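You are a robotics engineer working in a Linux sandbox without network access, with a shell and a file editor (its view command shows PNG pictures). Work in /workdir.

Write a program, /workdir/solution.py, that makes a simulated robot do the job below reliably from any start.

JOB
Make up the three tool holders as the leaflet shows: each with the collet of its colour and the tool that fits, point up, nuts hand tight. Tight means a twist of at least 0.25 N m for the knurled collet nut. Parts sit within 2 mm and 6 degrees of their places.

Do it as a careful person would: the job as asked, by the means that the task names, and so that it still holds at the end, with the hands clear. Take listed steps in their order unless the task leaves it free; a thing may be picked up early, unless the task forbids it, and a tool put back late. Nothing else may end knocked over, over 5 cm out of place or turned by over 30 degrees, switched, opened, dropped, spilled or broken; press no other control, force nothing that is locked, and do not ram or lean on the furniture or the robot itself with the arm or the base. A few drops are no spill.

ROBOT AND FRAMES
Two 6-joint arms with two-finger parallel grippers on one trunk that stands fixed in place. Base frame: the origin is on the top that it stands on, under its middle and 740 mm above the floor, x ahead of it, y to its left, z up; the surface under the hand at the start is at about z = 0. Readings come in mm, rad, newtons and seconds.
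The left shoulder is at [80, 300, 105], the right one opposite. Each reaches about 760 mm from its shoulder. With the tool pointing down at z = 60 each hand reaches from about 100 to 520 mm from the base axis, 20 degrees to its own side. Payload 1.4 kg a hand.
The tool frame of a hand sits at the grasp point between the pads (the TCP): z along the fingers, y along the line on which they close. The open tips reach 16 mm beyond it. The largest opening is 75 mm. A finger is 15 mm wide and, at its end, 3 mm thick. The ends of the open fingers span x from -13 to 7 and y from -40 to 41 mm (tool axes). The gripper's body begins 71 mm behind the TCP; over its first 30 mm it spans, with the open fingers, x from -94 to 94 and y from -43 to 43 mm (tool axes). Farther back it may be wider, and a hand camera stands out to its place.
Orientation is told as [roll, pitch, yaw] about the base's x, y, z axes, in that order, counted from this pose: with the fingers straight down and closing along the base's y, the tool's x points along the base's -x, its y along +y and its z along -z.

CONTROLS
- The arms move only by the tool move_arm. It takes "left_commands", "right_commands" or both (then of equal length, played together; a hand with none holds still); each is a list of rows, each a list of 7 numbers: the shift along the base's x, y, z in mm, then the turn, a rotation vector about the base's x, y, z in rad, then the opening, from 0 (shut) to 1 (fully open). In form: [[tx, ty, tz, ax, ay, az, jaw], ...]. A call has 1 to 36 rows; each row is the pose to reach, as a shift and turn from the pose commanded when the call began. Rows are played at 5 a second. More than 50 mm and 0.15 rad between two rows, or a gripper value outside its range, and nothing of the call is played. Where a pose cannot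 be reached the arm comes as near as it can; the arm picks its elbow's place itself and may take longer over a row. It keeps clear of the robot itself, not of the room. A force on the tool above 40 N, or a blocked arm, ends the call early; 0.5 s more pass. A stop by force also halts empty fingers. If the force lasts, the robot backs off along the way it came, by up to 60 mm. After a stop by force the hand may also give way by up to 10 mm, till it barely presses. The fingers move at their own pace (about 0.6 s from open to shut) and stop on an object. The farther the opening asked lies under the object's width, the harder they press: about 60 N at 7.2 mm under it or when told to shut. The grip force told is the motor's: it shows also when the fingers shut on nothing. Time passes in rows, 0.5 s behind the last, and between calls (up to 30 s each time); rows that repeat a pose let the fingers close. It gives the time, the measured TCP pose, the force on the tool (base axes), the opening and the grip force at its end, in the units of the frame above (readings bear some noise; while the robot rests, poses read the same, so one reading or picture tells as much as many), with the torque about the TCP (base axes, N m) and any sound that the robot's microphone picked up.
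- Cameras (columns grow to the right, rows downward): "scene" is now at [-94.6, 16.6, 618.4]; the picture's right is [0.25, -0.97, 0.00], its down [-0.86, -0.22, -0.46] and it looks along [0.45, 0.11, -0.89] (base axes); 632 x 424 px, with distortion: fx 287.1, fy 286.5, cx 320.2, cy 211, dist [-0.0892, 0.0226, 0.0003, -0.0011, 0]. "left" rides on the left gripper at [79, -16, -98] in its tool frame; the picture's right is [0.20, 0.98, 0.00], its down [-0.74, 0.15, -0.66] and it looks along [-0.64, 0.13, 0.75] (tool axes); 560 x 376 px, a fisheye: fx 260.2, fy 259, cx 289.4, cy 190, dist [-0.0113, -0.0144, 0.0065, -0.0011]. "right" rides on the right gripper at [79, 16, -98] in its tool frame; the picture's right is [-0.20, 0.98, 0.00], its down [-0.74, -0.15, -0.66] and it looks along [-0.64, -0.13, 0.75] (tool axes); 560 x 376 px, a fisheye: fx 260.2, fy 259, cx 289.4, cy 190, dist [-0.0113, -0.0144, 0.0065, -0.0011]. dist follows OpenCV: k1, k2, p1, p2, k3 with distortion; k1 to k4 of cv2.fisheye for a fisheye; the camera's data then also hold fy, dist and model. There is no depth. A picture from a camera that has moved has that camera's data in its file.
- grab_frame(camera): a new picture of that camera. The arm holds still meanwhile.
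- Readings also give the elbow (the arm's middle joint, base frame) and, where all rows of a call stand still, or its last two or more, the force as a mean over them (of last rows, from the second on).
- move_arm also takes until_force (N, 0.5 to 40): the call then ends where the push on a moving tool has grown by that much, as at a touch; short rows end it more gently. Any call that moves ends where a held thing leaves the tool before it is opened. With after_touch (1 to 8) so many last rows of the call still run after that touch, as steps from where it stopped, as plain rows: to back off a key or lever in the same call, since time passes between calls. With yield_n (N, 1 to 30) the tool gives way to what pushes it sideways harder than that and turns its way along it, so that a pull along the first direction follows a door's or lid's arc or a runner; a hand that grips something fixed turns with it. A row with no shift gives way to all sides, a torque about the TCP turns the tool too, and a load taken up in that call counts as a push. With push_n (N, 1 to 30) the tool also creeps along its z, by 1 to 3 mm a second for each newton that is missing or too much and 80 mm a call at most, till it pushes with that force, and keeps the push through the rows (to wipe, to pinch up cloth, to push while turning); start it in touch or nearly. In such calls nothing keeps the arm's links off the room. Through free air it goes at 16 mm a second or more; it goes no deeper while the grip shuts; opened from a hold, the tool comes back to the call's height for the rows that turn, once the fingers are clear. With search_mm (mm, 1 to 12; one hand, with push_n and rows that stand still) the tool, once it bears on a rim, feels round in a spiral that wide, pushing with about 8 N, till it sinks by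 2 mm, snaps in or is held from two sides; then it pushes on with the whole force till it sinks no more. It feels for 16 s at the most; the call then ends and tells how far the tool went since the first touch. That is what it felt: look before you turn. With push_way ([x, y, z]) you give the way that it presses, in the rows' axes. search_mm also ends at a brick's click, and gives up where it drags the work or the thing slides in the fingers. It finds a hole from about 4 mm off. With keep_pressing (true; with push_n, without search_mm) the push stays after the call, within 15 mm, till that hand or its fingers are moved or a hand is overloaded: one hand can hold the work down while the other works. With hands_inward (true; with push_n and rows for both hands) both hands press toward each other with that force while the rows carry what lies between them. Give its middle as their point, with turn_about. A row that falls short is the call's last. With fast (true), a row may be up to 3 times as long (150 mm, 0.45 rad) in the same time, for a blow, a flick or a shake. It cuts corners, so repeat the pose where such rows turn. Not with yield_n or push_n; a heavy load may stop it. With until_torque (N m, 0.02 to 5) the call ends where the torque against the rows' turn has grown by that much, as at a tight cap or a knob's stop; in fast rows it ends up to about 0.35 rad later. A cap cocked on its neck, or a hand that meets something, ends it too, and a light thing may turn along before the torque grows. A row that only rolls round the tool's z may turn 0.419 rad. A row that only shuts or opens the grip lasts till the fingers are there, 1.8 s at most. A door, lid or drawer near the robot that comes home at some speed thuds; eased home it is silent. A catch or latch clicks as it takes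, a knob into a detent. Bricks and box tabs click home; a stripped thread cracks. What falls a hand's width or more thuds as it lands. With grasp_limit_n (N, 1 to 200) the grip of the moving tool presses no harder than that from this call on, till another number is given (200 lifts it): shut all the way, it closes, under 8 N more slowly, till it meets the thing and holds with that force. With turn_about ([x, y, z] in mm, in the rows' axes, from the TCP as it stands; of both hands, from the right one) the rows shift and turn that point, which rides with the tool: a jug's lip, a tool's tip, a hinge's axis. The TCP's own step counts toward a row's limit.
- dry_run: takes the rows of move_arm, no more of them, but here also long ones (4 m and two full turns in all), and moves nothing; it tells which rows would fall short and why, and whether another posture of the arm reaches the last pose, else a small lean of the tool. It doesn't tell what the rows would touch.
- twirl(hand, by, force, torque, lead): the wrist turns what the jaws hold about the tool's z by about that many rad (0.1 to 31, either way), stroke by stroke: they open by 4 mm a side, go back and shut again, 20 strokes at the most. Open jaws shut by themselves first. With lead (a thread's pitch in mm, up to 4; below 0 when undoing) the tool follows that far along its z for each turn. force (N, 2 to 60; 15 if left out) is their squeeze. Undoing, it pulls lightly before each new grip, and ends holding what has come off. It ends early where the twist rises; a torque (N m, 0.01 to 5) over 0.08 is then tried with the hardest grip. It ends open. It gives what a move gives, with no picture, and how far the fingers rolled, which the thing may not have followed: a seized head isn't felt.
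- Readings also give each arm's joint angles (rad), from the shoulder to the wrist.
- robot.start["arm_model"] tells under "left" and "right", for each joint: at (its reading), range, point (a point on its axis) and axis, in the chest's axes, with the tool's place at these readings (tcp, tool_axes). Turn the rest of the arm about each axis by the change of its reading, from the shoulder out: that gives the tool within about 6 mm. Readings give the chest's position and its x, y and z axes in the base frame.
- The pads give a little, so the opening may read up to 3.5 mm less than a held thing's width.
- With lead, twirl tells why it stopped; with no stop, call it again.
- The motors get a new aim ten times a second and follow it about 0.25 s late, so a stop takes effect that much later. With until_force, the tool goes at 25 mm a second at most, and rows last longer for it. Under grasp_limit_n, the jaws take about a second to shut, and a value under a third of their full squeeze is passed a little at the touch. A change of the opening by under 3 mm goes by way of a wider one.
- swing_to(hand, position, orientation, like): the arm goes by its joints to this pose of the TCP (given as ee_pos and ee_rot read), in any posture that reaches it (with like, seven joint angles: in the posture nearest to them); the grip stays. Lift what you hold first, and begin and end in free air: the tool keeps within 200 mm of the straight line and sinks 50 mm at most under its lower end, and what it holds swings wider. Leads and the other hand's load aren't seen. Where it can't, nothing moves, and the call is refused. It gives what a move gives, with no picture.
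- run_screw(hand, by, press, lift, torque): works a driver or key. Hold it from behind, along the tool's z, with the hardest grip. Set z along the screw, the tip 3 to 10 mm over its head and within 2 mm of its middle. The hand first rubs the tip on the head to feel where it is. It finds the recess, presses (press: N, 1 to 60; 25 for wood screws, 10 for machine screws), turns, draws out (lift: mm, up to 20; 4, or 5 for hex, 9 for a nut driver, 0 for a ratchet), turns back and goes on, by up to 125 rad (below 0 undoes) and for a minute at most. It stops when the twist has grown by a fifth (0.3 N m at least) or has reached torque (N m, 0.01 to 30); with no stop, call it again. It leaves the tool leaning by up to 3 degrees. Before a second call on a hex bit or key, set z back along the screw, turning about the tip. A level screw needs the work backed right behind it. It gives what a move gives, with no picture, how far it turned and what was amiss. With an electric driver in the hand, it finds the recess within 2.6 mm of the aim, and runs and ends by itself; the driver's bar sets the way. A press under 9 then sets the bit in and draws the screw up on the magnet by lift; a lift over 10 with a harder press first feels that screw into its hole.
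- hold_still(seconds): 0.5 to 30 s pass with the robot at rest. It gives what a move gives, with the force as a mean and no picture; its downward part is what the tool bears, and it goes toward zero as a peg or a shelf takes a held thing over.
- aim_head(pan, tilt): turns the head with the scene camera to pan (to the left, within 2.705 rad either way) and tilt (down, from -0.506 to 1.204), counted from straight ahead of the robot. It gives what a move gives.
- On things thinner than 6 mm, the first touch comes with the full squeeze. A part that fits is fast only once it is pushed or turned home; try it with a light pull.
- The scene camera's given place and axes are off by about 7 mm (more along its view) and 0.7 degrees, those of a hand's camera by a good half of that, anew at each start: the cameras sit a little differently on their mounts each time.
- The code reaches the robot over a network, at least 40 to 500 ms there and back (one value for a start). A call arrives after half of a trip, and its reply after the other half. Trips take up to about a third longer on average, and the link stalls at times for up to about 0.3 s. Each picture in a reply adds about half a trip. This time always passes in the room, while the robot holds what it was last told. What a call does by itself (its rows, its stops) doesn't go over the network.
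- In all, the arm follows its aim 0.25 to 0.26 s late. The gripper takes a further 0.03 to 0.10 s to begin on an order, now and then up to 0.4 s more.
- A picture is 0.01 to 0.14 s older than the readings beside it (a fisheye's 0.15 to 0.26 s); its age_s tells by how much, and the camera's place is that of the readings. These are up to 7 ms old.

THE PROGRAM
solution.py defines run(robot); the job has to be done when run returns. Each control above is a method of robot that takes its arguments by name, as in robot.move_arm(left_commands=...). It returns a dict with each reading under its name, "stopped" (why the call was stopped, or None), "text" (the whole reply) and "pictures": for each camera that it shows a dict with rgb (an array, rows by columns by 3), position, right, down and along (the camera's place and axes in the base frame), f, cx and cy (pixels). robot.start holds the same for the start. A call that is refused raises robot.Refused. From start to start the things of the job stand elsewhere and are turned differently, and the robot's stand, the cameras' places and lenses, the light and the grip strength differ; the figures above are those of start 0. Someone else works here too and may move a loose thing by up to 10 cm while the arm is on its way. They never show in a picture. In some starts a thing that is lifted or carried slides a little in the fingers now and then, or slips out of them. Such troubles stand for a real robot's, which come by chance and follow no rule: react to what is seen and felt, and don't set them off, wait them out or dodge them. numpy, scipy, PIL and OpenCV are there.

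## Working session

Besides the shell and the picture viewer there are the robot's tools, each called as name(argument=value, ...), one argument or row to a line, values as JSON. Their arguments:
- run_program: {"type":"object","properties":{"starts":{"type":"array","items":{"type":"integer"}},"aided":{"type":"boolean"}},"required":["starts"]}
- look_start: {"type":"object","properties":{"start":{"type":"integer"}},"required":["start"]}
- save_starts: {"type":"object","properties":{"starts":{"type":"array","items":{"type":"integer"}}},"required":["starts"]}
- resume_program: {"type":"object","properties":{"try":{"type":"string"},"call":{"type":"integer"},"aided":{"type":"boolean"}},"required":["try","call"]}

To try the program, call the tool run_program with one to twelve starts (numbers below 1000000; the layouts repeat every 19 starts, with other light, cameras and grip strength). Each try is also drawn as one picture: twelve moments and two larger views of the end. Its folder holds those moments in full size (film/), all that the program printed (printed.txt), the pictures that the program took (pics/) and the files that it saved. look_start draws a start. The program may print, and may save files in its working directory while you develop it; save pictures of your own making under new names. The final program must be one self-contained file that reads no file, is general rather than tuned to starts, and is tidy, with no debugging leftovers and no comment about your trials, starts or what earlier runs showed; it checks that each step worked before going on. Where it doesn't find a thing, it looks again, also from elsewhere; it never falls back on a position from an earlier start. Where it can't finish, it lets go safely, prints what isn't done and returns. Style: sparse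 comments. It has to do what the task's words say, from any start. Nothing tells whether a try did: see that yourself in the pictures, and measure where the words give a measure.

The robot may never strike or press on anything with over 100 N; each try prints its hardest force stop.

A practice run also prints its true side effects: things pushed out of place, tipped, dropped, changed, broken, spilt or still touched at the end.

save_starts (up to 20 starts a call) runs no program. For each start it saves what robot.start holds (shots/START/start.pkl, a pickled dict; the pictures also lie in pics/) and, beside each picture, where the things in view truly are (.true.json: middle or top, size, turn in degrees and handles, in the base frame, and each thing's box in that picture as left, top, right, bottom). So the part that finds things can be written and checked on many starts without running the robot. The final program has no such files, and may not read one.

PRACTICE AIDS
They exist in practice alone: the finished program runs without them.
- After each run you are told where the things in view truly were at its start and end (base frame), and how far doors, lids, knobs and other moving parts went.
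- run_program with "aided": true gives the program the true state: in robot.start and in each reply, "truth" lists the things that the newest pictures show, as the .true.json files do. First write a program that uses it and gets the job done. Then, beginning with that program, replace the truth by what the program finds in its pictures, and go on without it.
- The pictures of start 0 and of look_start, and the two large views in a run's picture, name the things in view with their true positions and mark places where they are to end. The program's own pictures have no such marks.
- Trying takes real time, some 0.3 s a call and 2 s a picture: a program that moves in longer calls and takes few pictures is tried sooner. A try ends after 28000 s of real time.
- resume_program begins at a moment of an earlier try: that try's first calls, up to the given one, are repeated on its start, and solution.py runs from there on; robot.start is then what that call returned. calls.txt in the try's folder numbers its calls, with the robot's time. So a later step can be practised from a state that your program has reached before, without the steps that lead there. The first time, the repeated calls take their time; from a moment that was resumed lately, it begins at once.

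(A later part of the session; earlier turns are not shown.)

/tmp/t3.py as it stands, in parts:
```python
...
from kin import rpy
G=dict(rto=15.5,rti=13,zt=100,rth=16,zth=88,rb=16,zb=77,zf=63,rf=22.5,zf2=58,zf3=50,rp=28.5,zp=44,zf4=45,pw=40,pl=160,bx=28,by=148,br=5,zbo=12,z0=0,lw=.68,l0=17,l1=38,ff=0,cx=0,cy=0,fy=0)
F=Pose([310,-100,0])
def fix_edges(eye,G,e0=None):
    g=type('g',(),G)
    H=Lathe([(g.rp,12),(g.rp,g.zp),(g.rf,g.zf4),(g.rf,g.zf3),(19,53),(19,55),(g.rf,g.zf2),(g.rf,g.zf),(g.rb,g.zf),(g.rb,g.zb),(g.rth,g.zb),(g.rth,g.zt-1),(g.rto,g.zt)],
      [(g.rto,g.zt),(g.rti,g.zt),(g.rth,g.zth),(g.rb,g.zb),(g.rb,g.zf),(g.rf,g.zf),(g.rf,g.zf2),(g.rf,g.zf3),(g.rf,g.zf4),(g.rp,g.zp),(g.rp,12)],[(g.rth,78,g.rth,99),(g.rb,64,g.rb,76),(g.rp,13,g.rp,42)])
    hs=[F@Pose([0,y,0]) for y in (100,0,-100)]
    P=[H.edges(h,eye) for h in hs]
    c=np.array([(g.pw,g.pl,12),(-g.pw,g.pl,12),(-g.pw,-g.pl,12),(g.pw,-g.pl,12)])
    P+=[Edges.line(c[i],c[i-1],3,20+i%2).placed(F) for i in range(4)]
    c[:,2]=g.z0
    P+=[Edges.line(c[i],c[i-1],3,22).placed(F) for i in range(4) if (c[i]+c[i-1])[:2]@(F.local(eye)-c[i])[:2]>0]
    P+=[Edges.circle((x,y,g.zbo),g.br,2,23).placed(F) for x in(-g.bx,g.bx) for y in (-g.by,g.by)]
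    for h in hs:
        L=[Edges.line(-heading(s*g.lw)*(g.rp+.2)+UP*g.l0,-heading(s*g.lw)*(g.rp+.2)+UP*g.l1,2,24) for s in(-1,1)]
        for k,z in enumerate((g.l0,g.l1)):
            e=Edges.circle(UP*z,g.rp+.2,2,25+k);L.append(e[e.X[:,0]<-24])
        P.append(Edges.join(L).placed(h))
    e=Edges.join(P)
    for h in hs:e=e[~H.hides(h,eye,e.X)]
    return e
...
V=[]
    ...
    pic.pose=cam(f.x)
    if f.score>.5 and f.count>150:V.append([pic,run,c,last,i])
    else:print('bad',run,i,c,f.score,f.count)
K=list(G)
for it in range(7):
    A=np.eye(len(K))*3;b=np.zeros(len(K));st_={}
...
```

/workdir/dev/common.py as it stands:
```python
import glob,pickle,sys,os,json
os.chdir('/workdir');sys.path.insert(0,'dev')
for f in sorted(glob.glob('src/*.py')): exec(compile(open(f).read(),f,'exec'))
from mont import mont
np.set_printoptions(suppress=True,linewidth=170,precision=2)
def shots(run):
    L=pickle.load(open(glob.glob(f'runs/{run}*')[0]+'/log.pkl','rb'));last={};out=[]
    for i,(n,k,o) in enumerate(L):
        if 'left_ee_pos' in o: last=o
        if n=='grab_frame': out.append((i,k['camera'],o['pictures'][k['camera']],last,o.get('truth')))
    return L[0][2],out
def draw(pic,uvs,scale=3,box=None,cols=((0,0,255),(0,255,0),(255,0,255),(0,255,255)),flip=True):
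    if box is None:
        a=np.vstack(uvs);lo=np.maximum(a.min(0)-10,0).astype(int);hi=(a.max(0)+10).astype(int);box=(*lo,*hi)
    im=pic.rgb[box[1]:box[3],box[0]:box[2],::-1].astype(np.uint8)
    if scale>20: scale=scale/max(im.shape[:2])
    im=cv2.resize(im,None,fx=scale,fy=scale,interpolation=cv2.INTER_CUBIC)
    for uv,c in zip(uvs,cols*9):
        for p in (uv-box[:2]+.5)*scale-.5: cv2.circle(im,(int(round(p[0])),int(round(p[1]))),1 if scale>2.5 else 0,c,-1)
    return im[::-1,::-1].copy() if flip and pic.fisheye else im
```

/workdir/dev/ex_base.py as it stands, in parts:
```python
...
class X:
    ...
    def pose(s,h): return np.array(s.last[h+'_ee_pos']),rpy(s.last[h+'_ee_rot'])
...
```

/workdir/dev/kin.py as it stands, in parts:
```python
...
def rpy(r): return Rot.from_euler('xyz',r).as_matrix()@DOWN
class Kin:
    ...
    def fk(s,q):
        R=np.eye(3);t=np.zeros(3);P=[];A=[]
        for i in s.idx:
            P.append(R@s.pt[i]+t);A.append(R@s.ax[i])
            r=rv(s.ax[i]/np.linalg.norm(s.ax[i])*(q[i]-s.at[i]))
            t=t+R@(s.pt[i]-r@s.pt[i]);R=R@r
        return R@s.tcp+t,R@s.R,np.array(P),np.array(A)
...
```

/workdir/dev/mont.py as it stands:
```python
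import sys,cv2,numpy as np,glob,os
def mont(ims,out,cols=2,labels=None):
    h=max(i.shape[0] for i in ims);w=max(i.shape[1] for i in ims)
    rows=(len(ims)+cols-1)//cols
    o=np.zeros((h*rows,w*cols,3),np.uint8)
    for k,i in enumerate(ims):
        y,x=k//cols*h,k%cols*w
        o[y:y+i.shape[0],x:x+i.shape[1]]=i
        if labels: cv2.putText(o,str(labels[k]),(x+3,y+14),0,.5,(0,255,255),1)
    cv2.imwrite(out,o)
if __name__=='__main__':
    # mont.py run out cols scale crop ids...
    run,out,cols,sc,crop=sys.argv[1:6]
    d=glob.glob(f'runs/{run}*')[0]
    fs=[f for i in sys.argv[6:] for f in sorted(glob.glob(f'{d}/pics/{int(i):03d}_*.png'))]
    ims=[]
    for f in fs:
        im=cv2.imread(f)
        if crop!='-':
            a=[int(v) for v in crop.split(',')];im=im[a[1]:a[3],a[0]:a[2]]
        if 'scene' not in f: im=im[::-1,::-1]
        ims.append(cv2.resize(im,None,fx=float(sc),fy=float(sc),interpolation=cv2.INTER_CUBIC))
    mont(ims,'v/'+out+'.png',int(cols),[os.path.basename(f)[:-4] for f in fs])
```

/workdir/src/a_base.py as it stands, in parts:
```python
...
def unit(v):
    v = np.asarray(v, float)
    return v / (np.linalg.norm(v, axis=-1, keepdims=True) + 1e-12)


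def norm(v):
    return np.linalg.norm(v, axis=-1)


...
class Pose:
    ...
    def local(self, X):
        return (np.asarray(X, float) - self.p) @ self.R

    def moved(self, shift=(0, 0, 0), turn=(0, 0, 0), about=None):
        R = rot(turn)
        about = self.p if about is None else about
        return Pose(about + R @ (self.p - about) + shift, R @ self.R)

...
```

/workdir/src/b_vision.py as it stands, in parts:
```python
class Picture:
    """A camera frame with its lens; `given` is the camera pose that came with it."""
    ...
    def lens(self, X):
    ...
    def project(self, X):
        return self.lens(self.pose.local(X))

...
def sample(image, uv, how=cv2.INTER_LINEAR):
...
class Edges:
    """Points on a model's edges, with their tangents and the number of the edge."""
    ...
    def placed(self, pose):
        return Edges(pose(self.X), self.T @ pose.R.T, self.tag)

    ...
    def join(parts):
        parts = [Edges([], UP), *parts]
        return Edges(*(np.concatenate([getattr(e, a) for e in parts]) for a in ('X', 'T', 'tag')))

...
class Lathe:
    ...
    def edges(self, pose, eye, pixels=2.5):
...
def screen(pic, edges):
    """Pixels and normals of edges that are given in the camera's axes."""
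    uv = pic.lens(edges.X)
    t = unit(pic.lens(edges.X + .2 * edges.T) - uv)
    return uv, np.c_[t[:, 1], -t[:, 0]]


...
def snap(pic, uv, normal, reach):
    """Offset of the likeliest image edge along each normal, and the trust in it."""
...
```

```bash
cd /workdir; python3 - <<'E'
s=open('/tmp/t3.py').read()
import re
s=s.replace("G=dict(rto=15.5,rti=13,zt=100,rth=16,zth=88,rb=16,zb=77,zf=63,rf=22.5,zf2=58,zf3=50,rp=28.5,zp=44,zf4=45,pw=40,pl=160,bx=28,by=148,br=5,zbo=12,z0=0,lw=.68,l0=17,l1=38,","G=dict(rto=15,rti=12.4,zt=100,rth=15.8,zth=87,rb=15.9,zb=77,zf=63.7,rf=23,zf2=58.8,zf3=49.5,rp=28.7,zp=43,zf4=44.5,pw=39.6,pl=159,bx=26.9,by=146.9,br=5.9,zbo=12.4,z0=1,lw=.58,l0=18.5,l1=37,")
s=s.replace(",.09);",",.13);").replace("f.score>.5 and f.count>150","f.score>.45 and f.count>150").replace("else:print('bad'","elif f.count>150:print('bad'").replace("it==4:","it==3:").replace("range(7)","range(4)")
s+='''
ims=[]
for v in (V[2],V[-8]):
    pic=v[0];o=min([F([0,y,55]) for y in (100,0,-100)],key=lambda p:norm(p-pic.pose.p));u=pic.project(o).astype(int)
    print(v[1:3]);ims.append(draw(pic,[pic.project(pic.fit.edges.X)],5,(max(0,u[0]-75),max(0,u[1]-80),u[0]+75,u[1]+75)))
mont(ims,'v/a.png')
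'''
open('/tmp/t3.py','w').write(s)
E
python3 /tmp/t3.py
cat > /tmp/t4.py <<'E'
exec(open('/workdir/dev/common.py').read())
import kin
from scipy.optimize import least_squares
D=pickle.load(open('/tmp/poses.pkl','rb'))
for run in('004_start1','004_start8'):
  st,_=shots(run)
  for h in HANDS:
    k=kin.Kin(st['arm_model'][h],np.array([0,0,105.]));V=[d for d in D if d[0]==run and d[1]==h]
    Q=[np.array(d[3][h+'_joint angles']) for d in V]
    Ms=[Pose(*k.fk(q)[:2]).inv()@Pose(*d[4]) for q,d in zip(Q,V)]
    M=Pose(np.mean([m.p for m in Ms],0),Rotation.from_matrix([m.R for m in Ms]).mean().as_matrix())
    print(run,h,len(V),'mount',M.p,np.std([m.p for m in Ms],0))
    def errs(x,sag):
        o=[]
        for q,d,m in zip(Q,V,Ms):
            p,R,P,A=k.fk(q)
            lever=np.array([np.cross(p-60*R[:,2]-P[j],-UP)@A[j] for j in range(6)])/100
            q=q.copy();q[k.idx]+=np.radians(x[:6]+sag*x[15:21]*lever)
            c=Pose(*k.fk(q)[:2])@m.moved(x[6:9],np.radians(x[9:12]))
            t=Pose(*d[5]).moved((x[12],x[13],0),(0,0,np.radians(x[14])),about=np.array([310,-100,0.]))
            a,b=t.to(c);o.append(np.r_[a,b,c(M.inv().p)-t(M.inv().p)])
        return np.array(o)
    for sag in(0,1):
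        r=least_squares(lambda x:np.r_[(errs(x,sag)[:,:6]/[.7,.7,.7,.004,.004,.004]).ravel(),x/np.r_[[2]*6,[3]*3,[.4]*3,.01,.01,.01,[.5]*6]],np.zeros(21),loss='soft_l1')
        e=errs(r.x,sag);print(' dq',r.x[:6],'mnt',r.x[6:12],'sag',r.x[15:] if sag else '');print('  rms cam',e[:,:3].std(0),np.degrees(e[:,3:6].std(0)),'tcp',e[:,6:].std(0))
E
python3 /tmp/t4.py
```

```text
bad 004_start8 141 left 0.3542448038320201 535.2638985901824
{'rto': 15.02, 'rti': 12.36, 'zt': 100.16, 'rth': 15.78, 'zth': 86.84, 'rb': 15.81, 'zb': 76.89, 'zf': 63.72, 'rf': 22.98, 'zf2': 58.71, 'zf3': 49.52, 'rp': 28.64, 'zp': 42.93, 'zf4': 44.82, 'pw': 39.57, 'pl': 158.74, 'bx': 26.86, 'by': 146.82, 'br': 5.89, 'zbo': 12.37, 'z0': 0.81, 'lw': 0.58, 'l0': 18.52, 'l1': 36.89, 'ff': -0.0, 'cx': -0.0, 'cy': -0.0, 'fy': -0.0}
{0: 0.61, 1: 0.72, 2: 0.57, 3: 0.46, 4: 0.61, 5: 0.61, 6: 0.55, 7: 0.71, 8: 0.27, 9: 0.47, 10: 0.62, 11: 0.44, 12: 0.69, 13: 0.61, 20: 0.54, 21: 0.51, 22: 0.22, 23: 0.73, 24: 0.6, 25: 0.72, 26: 0.7}
['003', 'right']
['004_start8', 'left']
004_start1 left 22 mount [ 78.92 -16.6  -98.24] [0.29 0.35 0.24]
 dq [ 1.35 -0.36  1.28 -2.38  1.36 -2.2 ] mnt [-2.01 -2.93 -4.33 -0.11 -0.47  0.17] sag 
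  rms cam [1.2  1.9  2.79] [0.28 0.29 0.2 ] tcp [1.2  1.83 3.17]
 dq [ 1.65 -3.72  3.78 -2.78  1.64 -1.91] mnt [-1.9  -0.98 -5.39  0.11 -0.38  0.12] sag [-0.    0.88 -0.9   0.86  0.17  0.22]
  rms cam [0.95 1.29 0.99] [0.28 0.24 0.2 ] tcp [1.09 1.24 1.37]
004_start1 right 35 mount [ 78.38  15.53 -97.  ] [0.41 0.29 0.23]
 dq [ 0.56 -0.18  0.16 -0.54 -0.03 -1.96] mnt [-1.98  4.56 -0.66  0.06 -0.06 -0.17] sag 
  rms cam [0.7  0.69 0.65] [0.27 0.15 0.2 ] tcp [0.7  0.57 0.74]
 dq [ 0.62 -1.78  0.44 -0.51  0.01 -1.91] mnt [-2.49  4.24 -0.06  0.01  0.17 -0.16] sag [-0.    0.47 -0.08  0.42  0.11  0.22]
  rms cam [0.55 0.62 0.33] [0.21 0.21 0.19] tcp [0.66 0.55 0.34]
004_start8 left 21 mount [ 78.19 -16.02 -97.86] [0.19 0.31 0.27]
 dq [-0.08  1.9  -1.79  3.54  1.63 -2.52] mnt [ 0.37  5.94 -0.78  0.52  0.03 -0.04] sag 
  rms cam [1.03 1.41 1.36] [0.14 0.22 0.16] tcp [1.   1.52 1.51]
 dq [-0.23  3.12 -4.76  3.91  1.54 -2.7 ] mnt [ 1.25  4.75  0.29  0.42  0.11 -0.04] sag [ 0.   -0.26  0.86 -0.17 -0.17  0.07]
  rms cam [1.   1.05 0.72] [0.23 0.16 0.15] tcp [0.92 1.1  0.57]
004_start8 right 35 mount [ 79.22  17.01 -97.22] [0.29 0.21 0.27]
 dq [ 1.56 -0.67  0.44 -1.69  1.85  0.49] mnt [ 0.09  1.54 -0.67  0.53 -0.5  -0.03] sag 
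  rms cam [0.92 1.55 1.55] [0.39 0.21 0.2 ] tcp [0.97 1.15 1.53]
 dq [ 1.7  -3.32  1.89 -1.73  1.97  0.6 ] mnt [-0.87  0.87 -0.72  0.4  -0.2  -0.01] sag [-0.    0.8  -0.48  0.91 -0.14  0.33]
  rms cam [0.67 1.32 0.65] [0.33 0.37 0.18] tcp [0.92 1.1  0.45]
```

View /workdir/v/a.png

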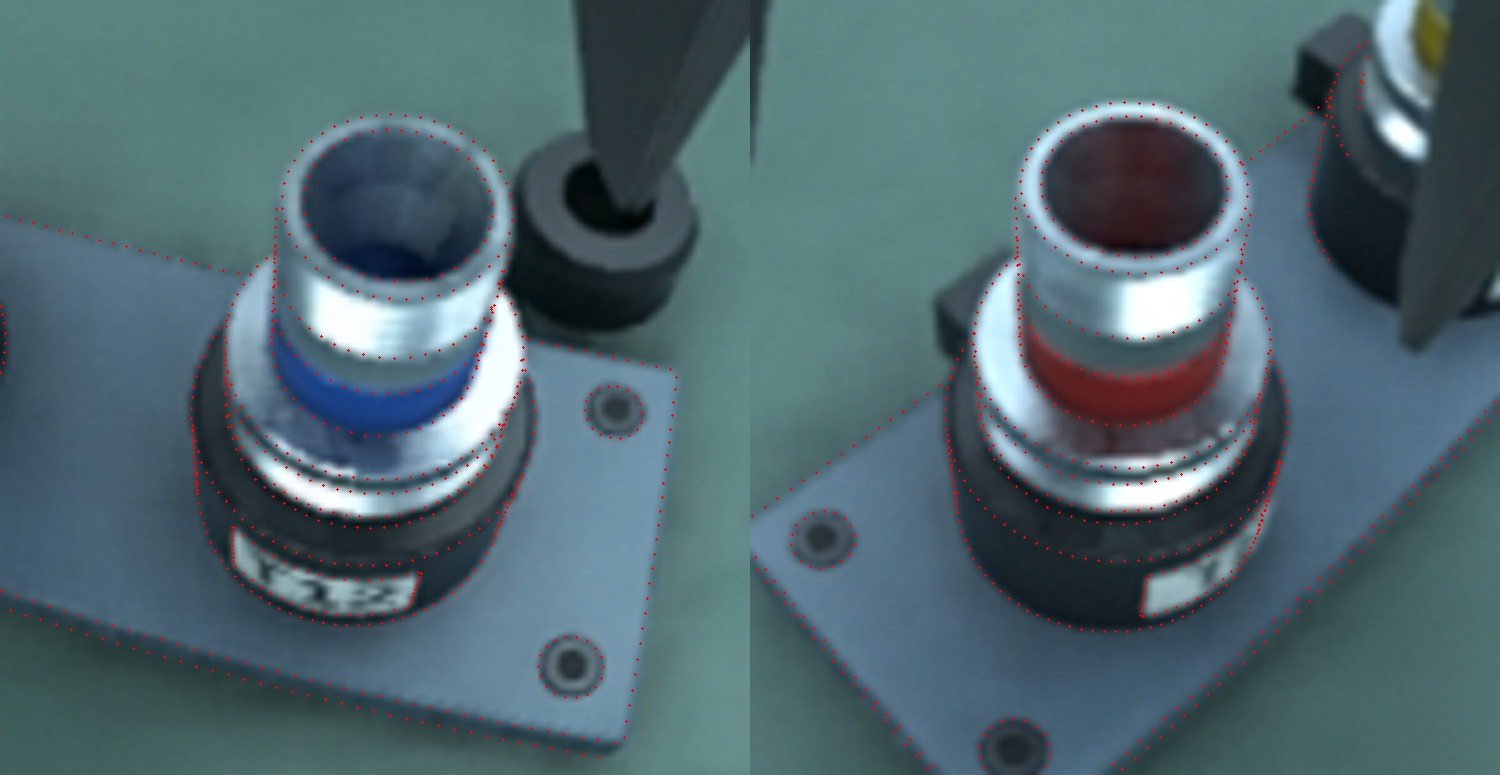

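```bash
cd /workdir; cat > /tmp/t4.py <<'E'
exec(open('/workdir/dev/common.py').read())
import kin
kin.rv=rot
from scipy.optimize import least_squares
D=pickle.load(open('/tmp/poses.pkl','rb'))
for run in('004_start1','004_start8'):
  st,_=shots(run)
  for h in HANDS:
    k=kin.Kin(st['arm_model'][h],np.array([0,0,105.]));V=[d for d in D if d[0]==run and d[1]==h]
    Q=[np.array(d[3][h+'_joint angles']) for d in V]
    Ms=[Pose(*k.fk(q)[:2]).inv()@Pose(*d[4]) for q,d in zip(Q,V)]
    M=Pose(np.mean([m.p for m in Ms],0),Rotation.from_matrix([m.R for m in Ms]).mean().as_matrix())
    print(run,h,len(V))
    def errs(x):
        o=[]
        for q,d,m in zip(Q,V,Ms):
            p,R,P,A=k.fk(q)
            lever=np.array([np.cross(p-100*R[:,2]-P[j],-UP)@A[j] for j in range(6)])/100
            q=q.copy();q[k.idx]+=np.radians(x[:6]+x[18:24]*lever+x[24:30]*(q-k.at)[k.idx])
            c=Pose(*k.fk(q)[:2])@m.moved(x[6:9],np.radians(x[9:12]))
            c=c.moved(x[12:15],np.radians(x[15:18]),about=k.pt[0])
            t=Pose(*d[5])
            a,b=t.to(c);o.append(np.r_[a,b,c(M.inv().p)-t(M.inv().p)])
        return np.array(o)
    for name,bs,br,sag,gain in(('shift',10,1e-3,1e-3,1e-3),('shift+tilt',10,1,1e-3,1e-3),('shift+sag',10,1e-3,.5,1e-3),('all',10,1,.5,1)):
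        sc=np.r_[[2]*6,[3]*3,[.4]*3,[bs]*3,br,br,1e-3,[sag]*6,[gain]*6]
        r=least_squares(lambda x:np.r_[(errs(x*sc)[:,:6]/[.5,.5,.5,.003,.003,.003]).ravel(),x],np.zeros(30),loss='soft_l1');x=r.x*sc
        e=errs(x);print(' ',name,'rms',e[:,:3].std(0),np.degrees(e[:,3:6].std(0)),'tcp',e[:,6:].std(0))
        if name in('shift+sag','all'):print('     dq',x[:6],'mnt',x[6:12],'base',x[12:17],'\n     sag',x[18:24],'gain',x[24:])
E
python3 /tmp/t4.py
```

```text
004_start1 left 22
  shift rms [0.9  0.81 0.87] [0.18 0.14 0.2 ] tcp [1.08 0.77 1.08]
  shift+tilt rms [0.9  0.73 0.43] [0.09 0.14 0.18] tcp [0.99 0.87 0.43]
  shift+sag rms [0.75 0.65 0.84] [0.13 0.11 0.19] tcp [0.79 0.62 0.97]
     dq [ 0.05  0.17  0.04 -2.97  1.25 -3.39] mnt [-2.02 -0.81 -3.02  0.28 -0.46  0.13] base [-14.6   -0.03   7.28   0.    -0.  ] 
     sag [-0.    0.35 -0.02  0.57 -0.32  0.16] gain [ 0.  0.  0.  0. -0. -0.]
  all rms [0.7  0.62 0.4 ] [0.05 0.1  0.13] tcp [0.83 0.7  0.42]
     dq [-0.06  2.09  0.12 -2.78  0.23 -3.04] mnt [-0.59 -0.23 -2.71  0.27 -0.03  0.1 ] base [-10.02   0.74   5.63  -0.04  -1.38] 
     sag [-0.   -0.02 -0.1   0.89  0.52  0.01] gain [ 0.14  0.77  0.65  0.58 -0.1  -0.24]
004_start1 right 35
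  shift rms [0.47 0.49 0.45] [0.22 0.11 0.21] tcp [0.55 0.56 0.59]
  shift+tilt rms [0.47 0.47 0.27] [0.09 0.12 0.14] tcp [0.54 0.55 0.25]
  shift+sag rms [0.46 0.45 0.35] [0.16 0.13 0.21] tcp [0.46 0.5  0.37]
     dq [-0.02 -0.75 -0.7  -0.38  0.04 -2.53] mnt [-2.28  3.86  0.06 -0.09  0.17 -0.17] base [-4.14  2.07  0.07 -0.   -0.  ] 
     sag [0.   0.27 0.17 0.45 0.15 0.35] gain [ 0. -0. -0. -0.  0. -0.]
  all rms [0.41 0.42 0.26] [0.06 0.09 0.15] tcp [0.47 0.49 0.23]
     dq [-0.19  0.92 -0.06 -0.56 -0.57 -2.61] mnt [-2.38  3.57  0.71 -0.13  0.07 -0.17] base [-2.1   2.11  0.97  0.07 -1.09] 
     sag [ 0.   -0.06  0.1   0.38  0.22  0.22] gain [-0.03  0.36 -0.16 -0.24 -0.34  0.  ]
004_start8 left 21
  shift rms [0.97 0.83 0.63] [0.14 0.15 0.16] tcp [0.88 0.99 0.67]
  shift+tilt rms [0.96 0.73 0.52] [0.14 0.15 0.18] tcp [0.86 0.94 0.48]
  shift+sag rms [0.94 0.78 0.59] [0.1  0.13 0.15] tcp [0.85 0.86 0.59]
     dq [ 0.54  0.56  0.06  2.2   1.74 -1.97] mnt [ 3.48  3.31  0.17  0.43  0.11 -0.05] base [ 8.88 -0.14  5.39  0.   -0.  ] 
     sag [-0.    0.12  0.1   0.47  0.22  0.42] gain [-0. -0. -0.  0. -0. -0.]
  all rms [0.92 0.69 0.47] [0.09 0.12 0.14] tcp [0.87 0.81 0.43]
     dq [ 0.55  1.22  0.3   2.29  1.21 -1.89] mnt [ 4.1   3.72 -0.65  0.43  0.25 -0.05] base [10.62 -0.17  3.95  0.07 -0.63] 
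     sag [-0.    0.01 -0.04  0.7   0.47  0.1 ] gain [-0.09  0.04  0.06  0.26 -0.17 -0.21]
004_start8 right 35
  shift rms [0.62 0.49 0.6 ] [0.3  0.18 0.22] tcp [0.65 0.57 0.75]
  shift+tilt rms [0.62 0.43 0.37] [0.09 0.2  0.15] tcp [0.66 0.5  0.3 ]
  shift+sag rms [0.59 0.46 0.5 ] [0.22 0.2  0.21] tcp [0.55 0.53 0.49]
     dq [ 0.4  -0.36 -1.78 -1.4   1.97 -0.64] mnt [-1.37  0.34  0.42  0.24 -0.17 -0.05] base [-10.89   1.57   0.19  -0.    -0.  ] 
     sag [ 0.    0.28  0.27  0.49 -0.11  0.43] gain [ 0. -0. -0. -0.  0. -0.]
  all rms [0.54 0.4  0.34] [0.08 0.16 0.15] tcp [0.54 0.48 0.26]
     dq [ 0.27  0.97 -0.32 -1.59  1.19 -0.66] mnt [-1.36  0.07  0.46  0.24 -0.24 -0.05] base [-7.44  1.68  0.06  0.29 -1.53] 
     sag [-0.    0.14 -0.14  0.42  0.1   0.25] gain [-0.03 -0.03 -0.05 -0.39 -0.14 -0.11]
```

```bash
cd /workdir; cat > /tmp/t5.py <<'E'
exec(open('/workdir/dev/common.py').read())
from kin import rpy
D=pickle.load(open('/tmp/poses.pkl','rb'))
for run in('004_start1','004_start8'):
    V=[d for d in D if d[0]==run and d[1]=='right'][18:31]
    e0=None
    for d in V:
        g,t=Pose(*d[4]),Pose(*d[5]);T=Pose(d[3]['right_ee_pos'],rpy(d[3]['right_ee_rot']))
        if e0 is None:tc=g.local(T.p)
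        e=np.r_[t(tc)-g(tc),np.degrees(g.to(t)[1])]
        if e0 is None:e0=e
        print(d[2],T.p,g(tc)-T.p,e-e0,d[3]['right_wrist_force'])
E
python3 /tmp/t5.py
```

```text
40 [290.9 -99.3 139.5] [-0. -0.  0.] [0. 0. 0. 0. 0. 0.] [2.2, 3.6, 1.9]
47 [ 292.7 -100.5  139.4] [ 0.08  0.21 -0.1 ] [-0.44 -0.64  0.27 -0.02 -0.01 -0.04] [-1.7, 0.0, 0.2]
54 [ 291.3 -100.6  138.2] [ 0.29 -0.02  0.03] [ 0.21 -0.96 -0.06 -0.04  0.06 -0.14] [1.6, 1.6, 0.5]
61 [286.6 -99.3 138.4] [-0.2   0.22 -0.14] [ 0.92 -1.36 -0.27 -0.05  0.06 -0.32] [2.4, 1.9, 0.2]
68 [ 288.3 -100.6  138.4] [ 0.26 -0.33 -0.18] [-0.39 -0.04  0.12 -0.03  0.05 -0.05] [-1.6, -0.6, -0.7]
75 [291.2 -95.1 141.3] [ 0.04  0.03 -0.19] [ 0.71 -1.6   0.22  0.02  0.03 -0.3 ] [-1.1, -1.2, -1.3]
82 [290.6 -98.  138.9] [-0.35 -0.02  0.2 ] [ 0.07 -0.14 -0.13 -0.05  0.07 -0.08] [0.7, 1.9, 0.0]
89 [ 289.5 -104.3  137.6] [ 0.11 -0.07  0.07] [-0.23 -0.15 -0.05 -0.02  0.03 -0.05] [1.3, 1.8, 1.0]
96 [ 289.3 -102.7  138.3] [-0.01 -0.03  0.26] [ 0.53 -1.37 -0.14 -0.01  0.01 -0.26] [-1.5, -1.0, -0.6]
103 [ 290.  -101.5  144.9] [-0.01  0.01 -0.14] [ 0.73 -1.43  0.28 -0.   -0.   -0.28] [0.1, -1.3, -0.9]
110 [ 290.4 -100.8  142.2] [ 0.07  0.07 -0.2 ] [ 0.75 -1.52  0.37 -0.03 -0.01 -0.27] [1.3, 0.1, 0.8]
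117 [ 290.7 -100.2  137.3] [ 0.12  0.04 -0.02] [ 0.84 -1.69  0.26 -0.03  0.01 -0.27] [0.9, -0.5, 0.6]
124 [ 290.1 -101.2  139.3] [-0.07  0.1   0.11] [ 0.73 -1.37  0.23 -0.03  0.01 -0.29] [-0.9, -0.5, -2.0]
40 [290.1 -97.3 138.5] [ 0. -0. -0.] [0. 0. 0. 0. 0. 0.] [1.0, 1.4, 1.4]
47 [293.8 -99.9 139. ] [ 0.03 -0.43  0.25] [-0.8   0.53  0.17  0.02 -0.05  0.02] [-3.4, -1.6, -1.7]
54 [291.5 -98.6 139.2] [ 0.2  -0.27 -0.22] [ 0.99 -0.88  0.29  0.   -0.07 -0.23] [1.5, 0.8, 0.5]
61 [ 285.7 -100.4  138.2] [-0.17  0.06 -0.12] [ 1.16 -1.09  0.03 -0.04 -0.03 -0.23] [1.5, 1.2, 1.2]
68 [287.9 -99.9 139.9] [ 0.01 -0.02 -0.12] [ 0.11 -0.19  0.57  0.03 -0.07 -0.03] [-1.7, -0.9, -1.1]
75 [289.8 -96.3 140. ] [ 0.18  0.13 -0.06] [ 0.77 -1.24  0.28  0.01 -0.06 -0.25] [-0.7, -1.1, -1.2]
82 [290.7 -97.5 139.9] [ 0.04  0.01 -0.09] [-0.01  0.04  0.35  0.02 -0.05 -0.02] [1.2, 1.2, 1.9]
89 [ 289.6 -104.1  138.2] [-0.01  0.02 -0.13] [-0.01  0.09  0.26 -0.06 -0.03  0.03] [1.7, 2.0, 0.6]
96 [ 289.1 -102.   139. ] [ 0.35  0.07 -0.1 ] [ 0.79 -1.38  0.2  -0.02 -0.09 -0.24] [-1.4, -2.4, -1.2]
103 [ 290.4 -101.1  144.6] [0.13 0.18 0.03] [ 0.76 -1.21  0.4   0.01 -0.08 -0.24] [-2.2, -1.5, -1.4]
110 [ 290.  -101.3  141.5] [ 0.1   0.04 -0.05] [ 0.99 -1.    0.23 -0.01 -0.02 -0.24] [0.9, 0.7, 0.2]
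117 [ 290.1 -100.7  135.3] [ 0.19 -0.04  0.09] [ 1.02 -1.16  0.2  -0.01 -0.02 -0.22] [0.9, 0.0, 0.7]
124 [ 289.7 -101.   137.5] [-0.02 -0.14 -0.14] [ 0.98 -1.26  0.34  0.   -0.04 -0.21] [0.2, -0.9, -1.1]
```

```bash
cd /workdir; cat > /tmp/t6.py <<'E'
exec(open('/workdir/dev/common.py').read())
from kin import rpy
# z, near x, far x, inner y, outer y
FG=np.array([(16,7,-4,0,2),(-3,7,-13,0,8),(-20,7,-21,1,12.5),(-35,7,-30,2,16.5),(-48,7,-42,3,20),(-60,7,-60,4,23)],float)
def corners(FG,gap,sg):
    z,xn,xf,yi,yo=FG.T
    return np.stack([np.c_[x,sg*(y+gap/2),z] for x,y in((xn,yi),(xn,yo),(xf,yo),(xf,yi))],1)
def alledges(FG,gap):
    P=[];t=(np.arange(8)[:,None]+.5)/8
    for sg in(-1,1):
        C=corners(FG,gap,sg)
        for j in range(4):
            for i in range(len(C)-1):P.append(Edges(C[i,j]+(C[i+1,j]-C[i,j])*t,unit(C[i+1,j]-C[i,j]),10*j+i))
            P.append(Edges(C[0,j]+(C[0,j-1]-C[0,j])*(t[1:-1] if j%2==0 else t[3:5]),unit(C[0,j-1]-C[0,j]),50+j))
    return Edges.join(P)
def vis(pic,M,FG,gap):
    m=np.zeros((376*2,560*2),np.uint8)
    for sg in(-1,1):
        uv=pic.lens(M.local(corners(FG,gap,sg)))*2
        for i in range(len(uv)-1):cv2.fillConvexPoly(m,cv2.convexHull(np.round(uv[i:i+2].reshape(-1,2)).astype(np.int32)),1)
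    uv,n=screen(pic,alledges(FG,gap).placed(M.inv()))
    return ((sample(m,2*(uv+2*n),0)==0)|(sample(m,2*(uv-2*n),0)==0))&(uv[:,1]<285)
MN={('004_start1','left'):([78.92,-16.6,-98.24],[-.6,-.3,-2.7,.27,-.1,.1]),('004_start1','right'):([78.38,15.53,-97.],[-2.3,3.7,.5,-.1,.1,-.17]),('004_start8','left'):([78.19,-16.02,-97.86],[3.9,3.6,-.4,.43,.2,-.05]),('004_start8','right'):([79.22,17.01,-97.22],[-1.36,.2,.45,.24,-.2,-.05])}
sets=[]
for (run,h),(p,d) in MN.items():
    st,S=shots(run);S=[s for s in S if s[1]==h]
    R=Rotation.from_matrix([rpy(s[3][h+'_ee_rot']).T@Picture(s[2]).given.R for s in S]).mean().as_matrix()
    M=Pose(p,R).moved(d[:3],np.radians(d[3:]))
    if h=='right':S=S[:19]+S[31:]
    sets.append([M,np.zeros(7),[(Picture(s[2]),s[3][h+'_finger_gap']) for s in S]])
F0=FG.copy();sig=np.ones_like(FG)*3;sig[1:,0]=.001;sig[1,0]=3;sig[0,0]=.1;sig[:,1]=.3
for reach in(7,6,5,4,3,3,2,2,1.5,1.5,1.5):
    n=FG.size;N=n+28;A=np.zeros((N,N));b=np.zeros(N);stt={}
    for k,(M0,x,ps) in enumerate(sets):
        mm=lambda x:M0.moved(x[:3],np.radians(x[3:6]))
        for pic,gap in ps:
            keep=vis(pic,mm(x),FG,gap);e=alledges(FG,gap+x[6])[keep];uv,nn=screen(pic,e.placed(mm(x).inv()))
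            miss,tr=snap(pic,uv,nn,reach);J=np.zeros((len(uv),N))
            f=lambda FG,x:((pic.lens(mm(x).local(alledges(FG,gap+x[6]).X[keep]))-uv)*nn).sum(1)/1e-3
            for i in range(n):J[:,i]=f(FG+np.eye(n)[i].reshape(FG.shape)*1e-3,x)
            for i in range(7):J[:,n+7*k+i]=f(FG,x+np.eye(7)[i]*1e-3)
            w=tr/(1+(miss/(reach/2))**2)**2*.3;A+=J.T@(J*w[:,None]);b+=J.T@(w*miss)
            for t in set(e.tag):stt.setdefault(t,[]).extend((tr*np.exp(-(miss/.5)**2))[e.tag==t])
    cur=np.r_[(FG-F0).ravel(),np.ravel([s[1] for s in sets])];W=1/np.r_[sig.ravel(),[.7,.7,.7,.15,.15,.1,.01]*4]**2
    d=np.linalg.solve(A+np.diag(W),b-W*cur);FG+=d[:n].reshape(FG.shape)
    for k,s in enumerate(sets):s[1]+=d[n+7*k:][:7]
print(FG);print(np.array([s[1] for s in sets]));print({int(t):(len(v),round(float(np.mean(v)),2)) for t,v in sorted(stt.items())})
ims=[]
for k,j in((1,18),(2,3)):
    M0,x,ps=sets[k];pic,gap=ps[j];M=M0.moved(x[:3],np.radians(x[3:6]))
    ims.append(draw(pic,[pic.lens(M.local(alledges(FG,gap).X[vis(pic,M,FG,gap)]))],2.6,(110,125,480,315)))
mont(ims,'v/a.png',1)
E
time python3 /tmp/t6.py
```

```text
[[ 16.     7.18  -4.67   0.04   2.8 ]
 [ -9.71   7.07 -26.15   0.68   7.36]
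 [-20.     7.36 -36.08   1.56  11.18]
 [-35.     7.45 -48.34   2.22  17.47]
 [-48.     6.82 -43.24   3.05  23.36]
 [-60.     6.61 -60.     4.14  25.67]]
[[-0.91  0.34  0.46 -0.03 -0.06 -0.12 -0.  ]
 [ 0.76  0.52 -0.8  -0.19 -0.15 -0.03 -0.  ]
 [ 0.11 -0.3  -0.56 -0.02  0.03  0.02  0.  ]
 [-0.01 -0.85 -0.28 -0.16 -0.06  0.19  0.  ]]
{0: (470, 0.45), 1: (172, 0.56), 2: (124, 0.6), 3: (112, 0.61), 4: (87, 0.45), 10: (1600, 0.75), 11: (1600, 0.77), 12: (1600, 0.79), 13: (1600, 0.69), 14: (1442, 0.22), 20: (2, 0.01), 30: (1512, 0.64), 31: (1512, 0.71), 32: (1241, 0.65), 33: (90, 0.33), 50: (1166, 0.63), 51: (400, 0.7), 52: (78, 0.05)}
real	0m40.068s
user	0m39.686s
sys	0m0.461s
```

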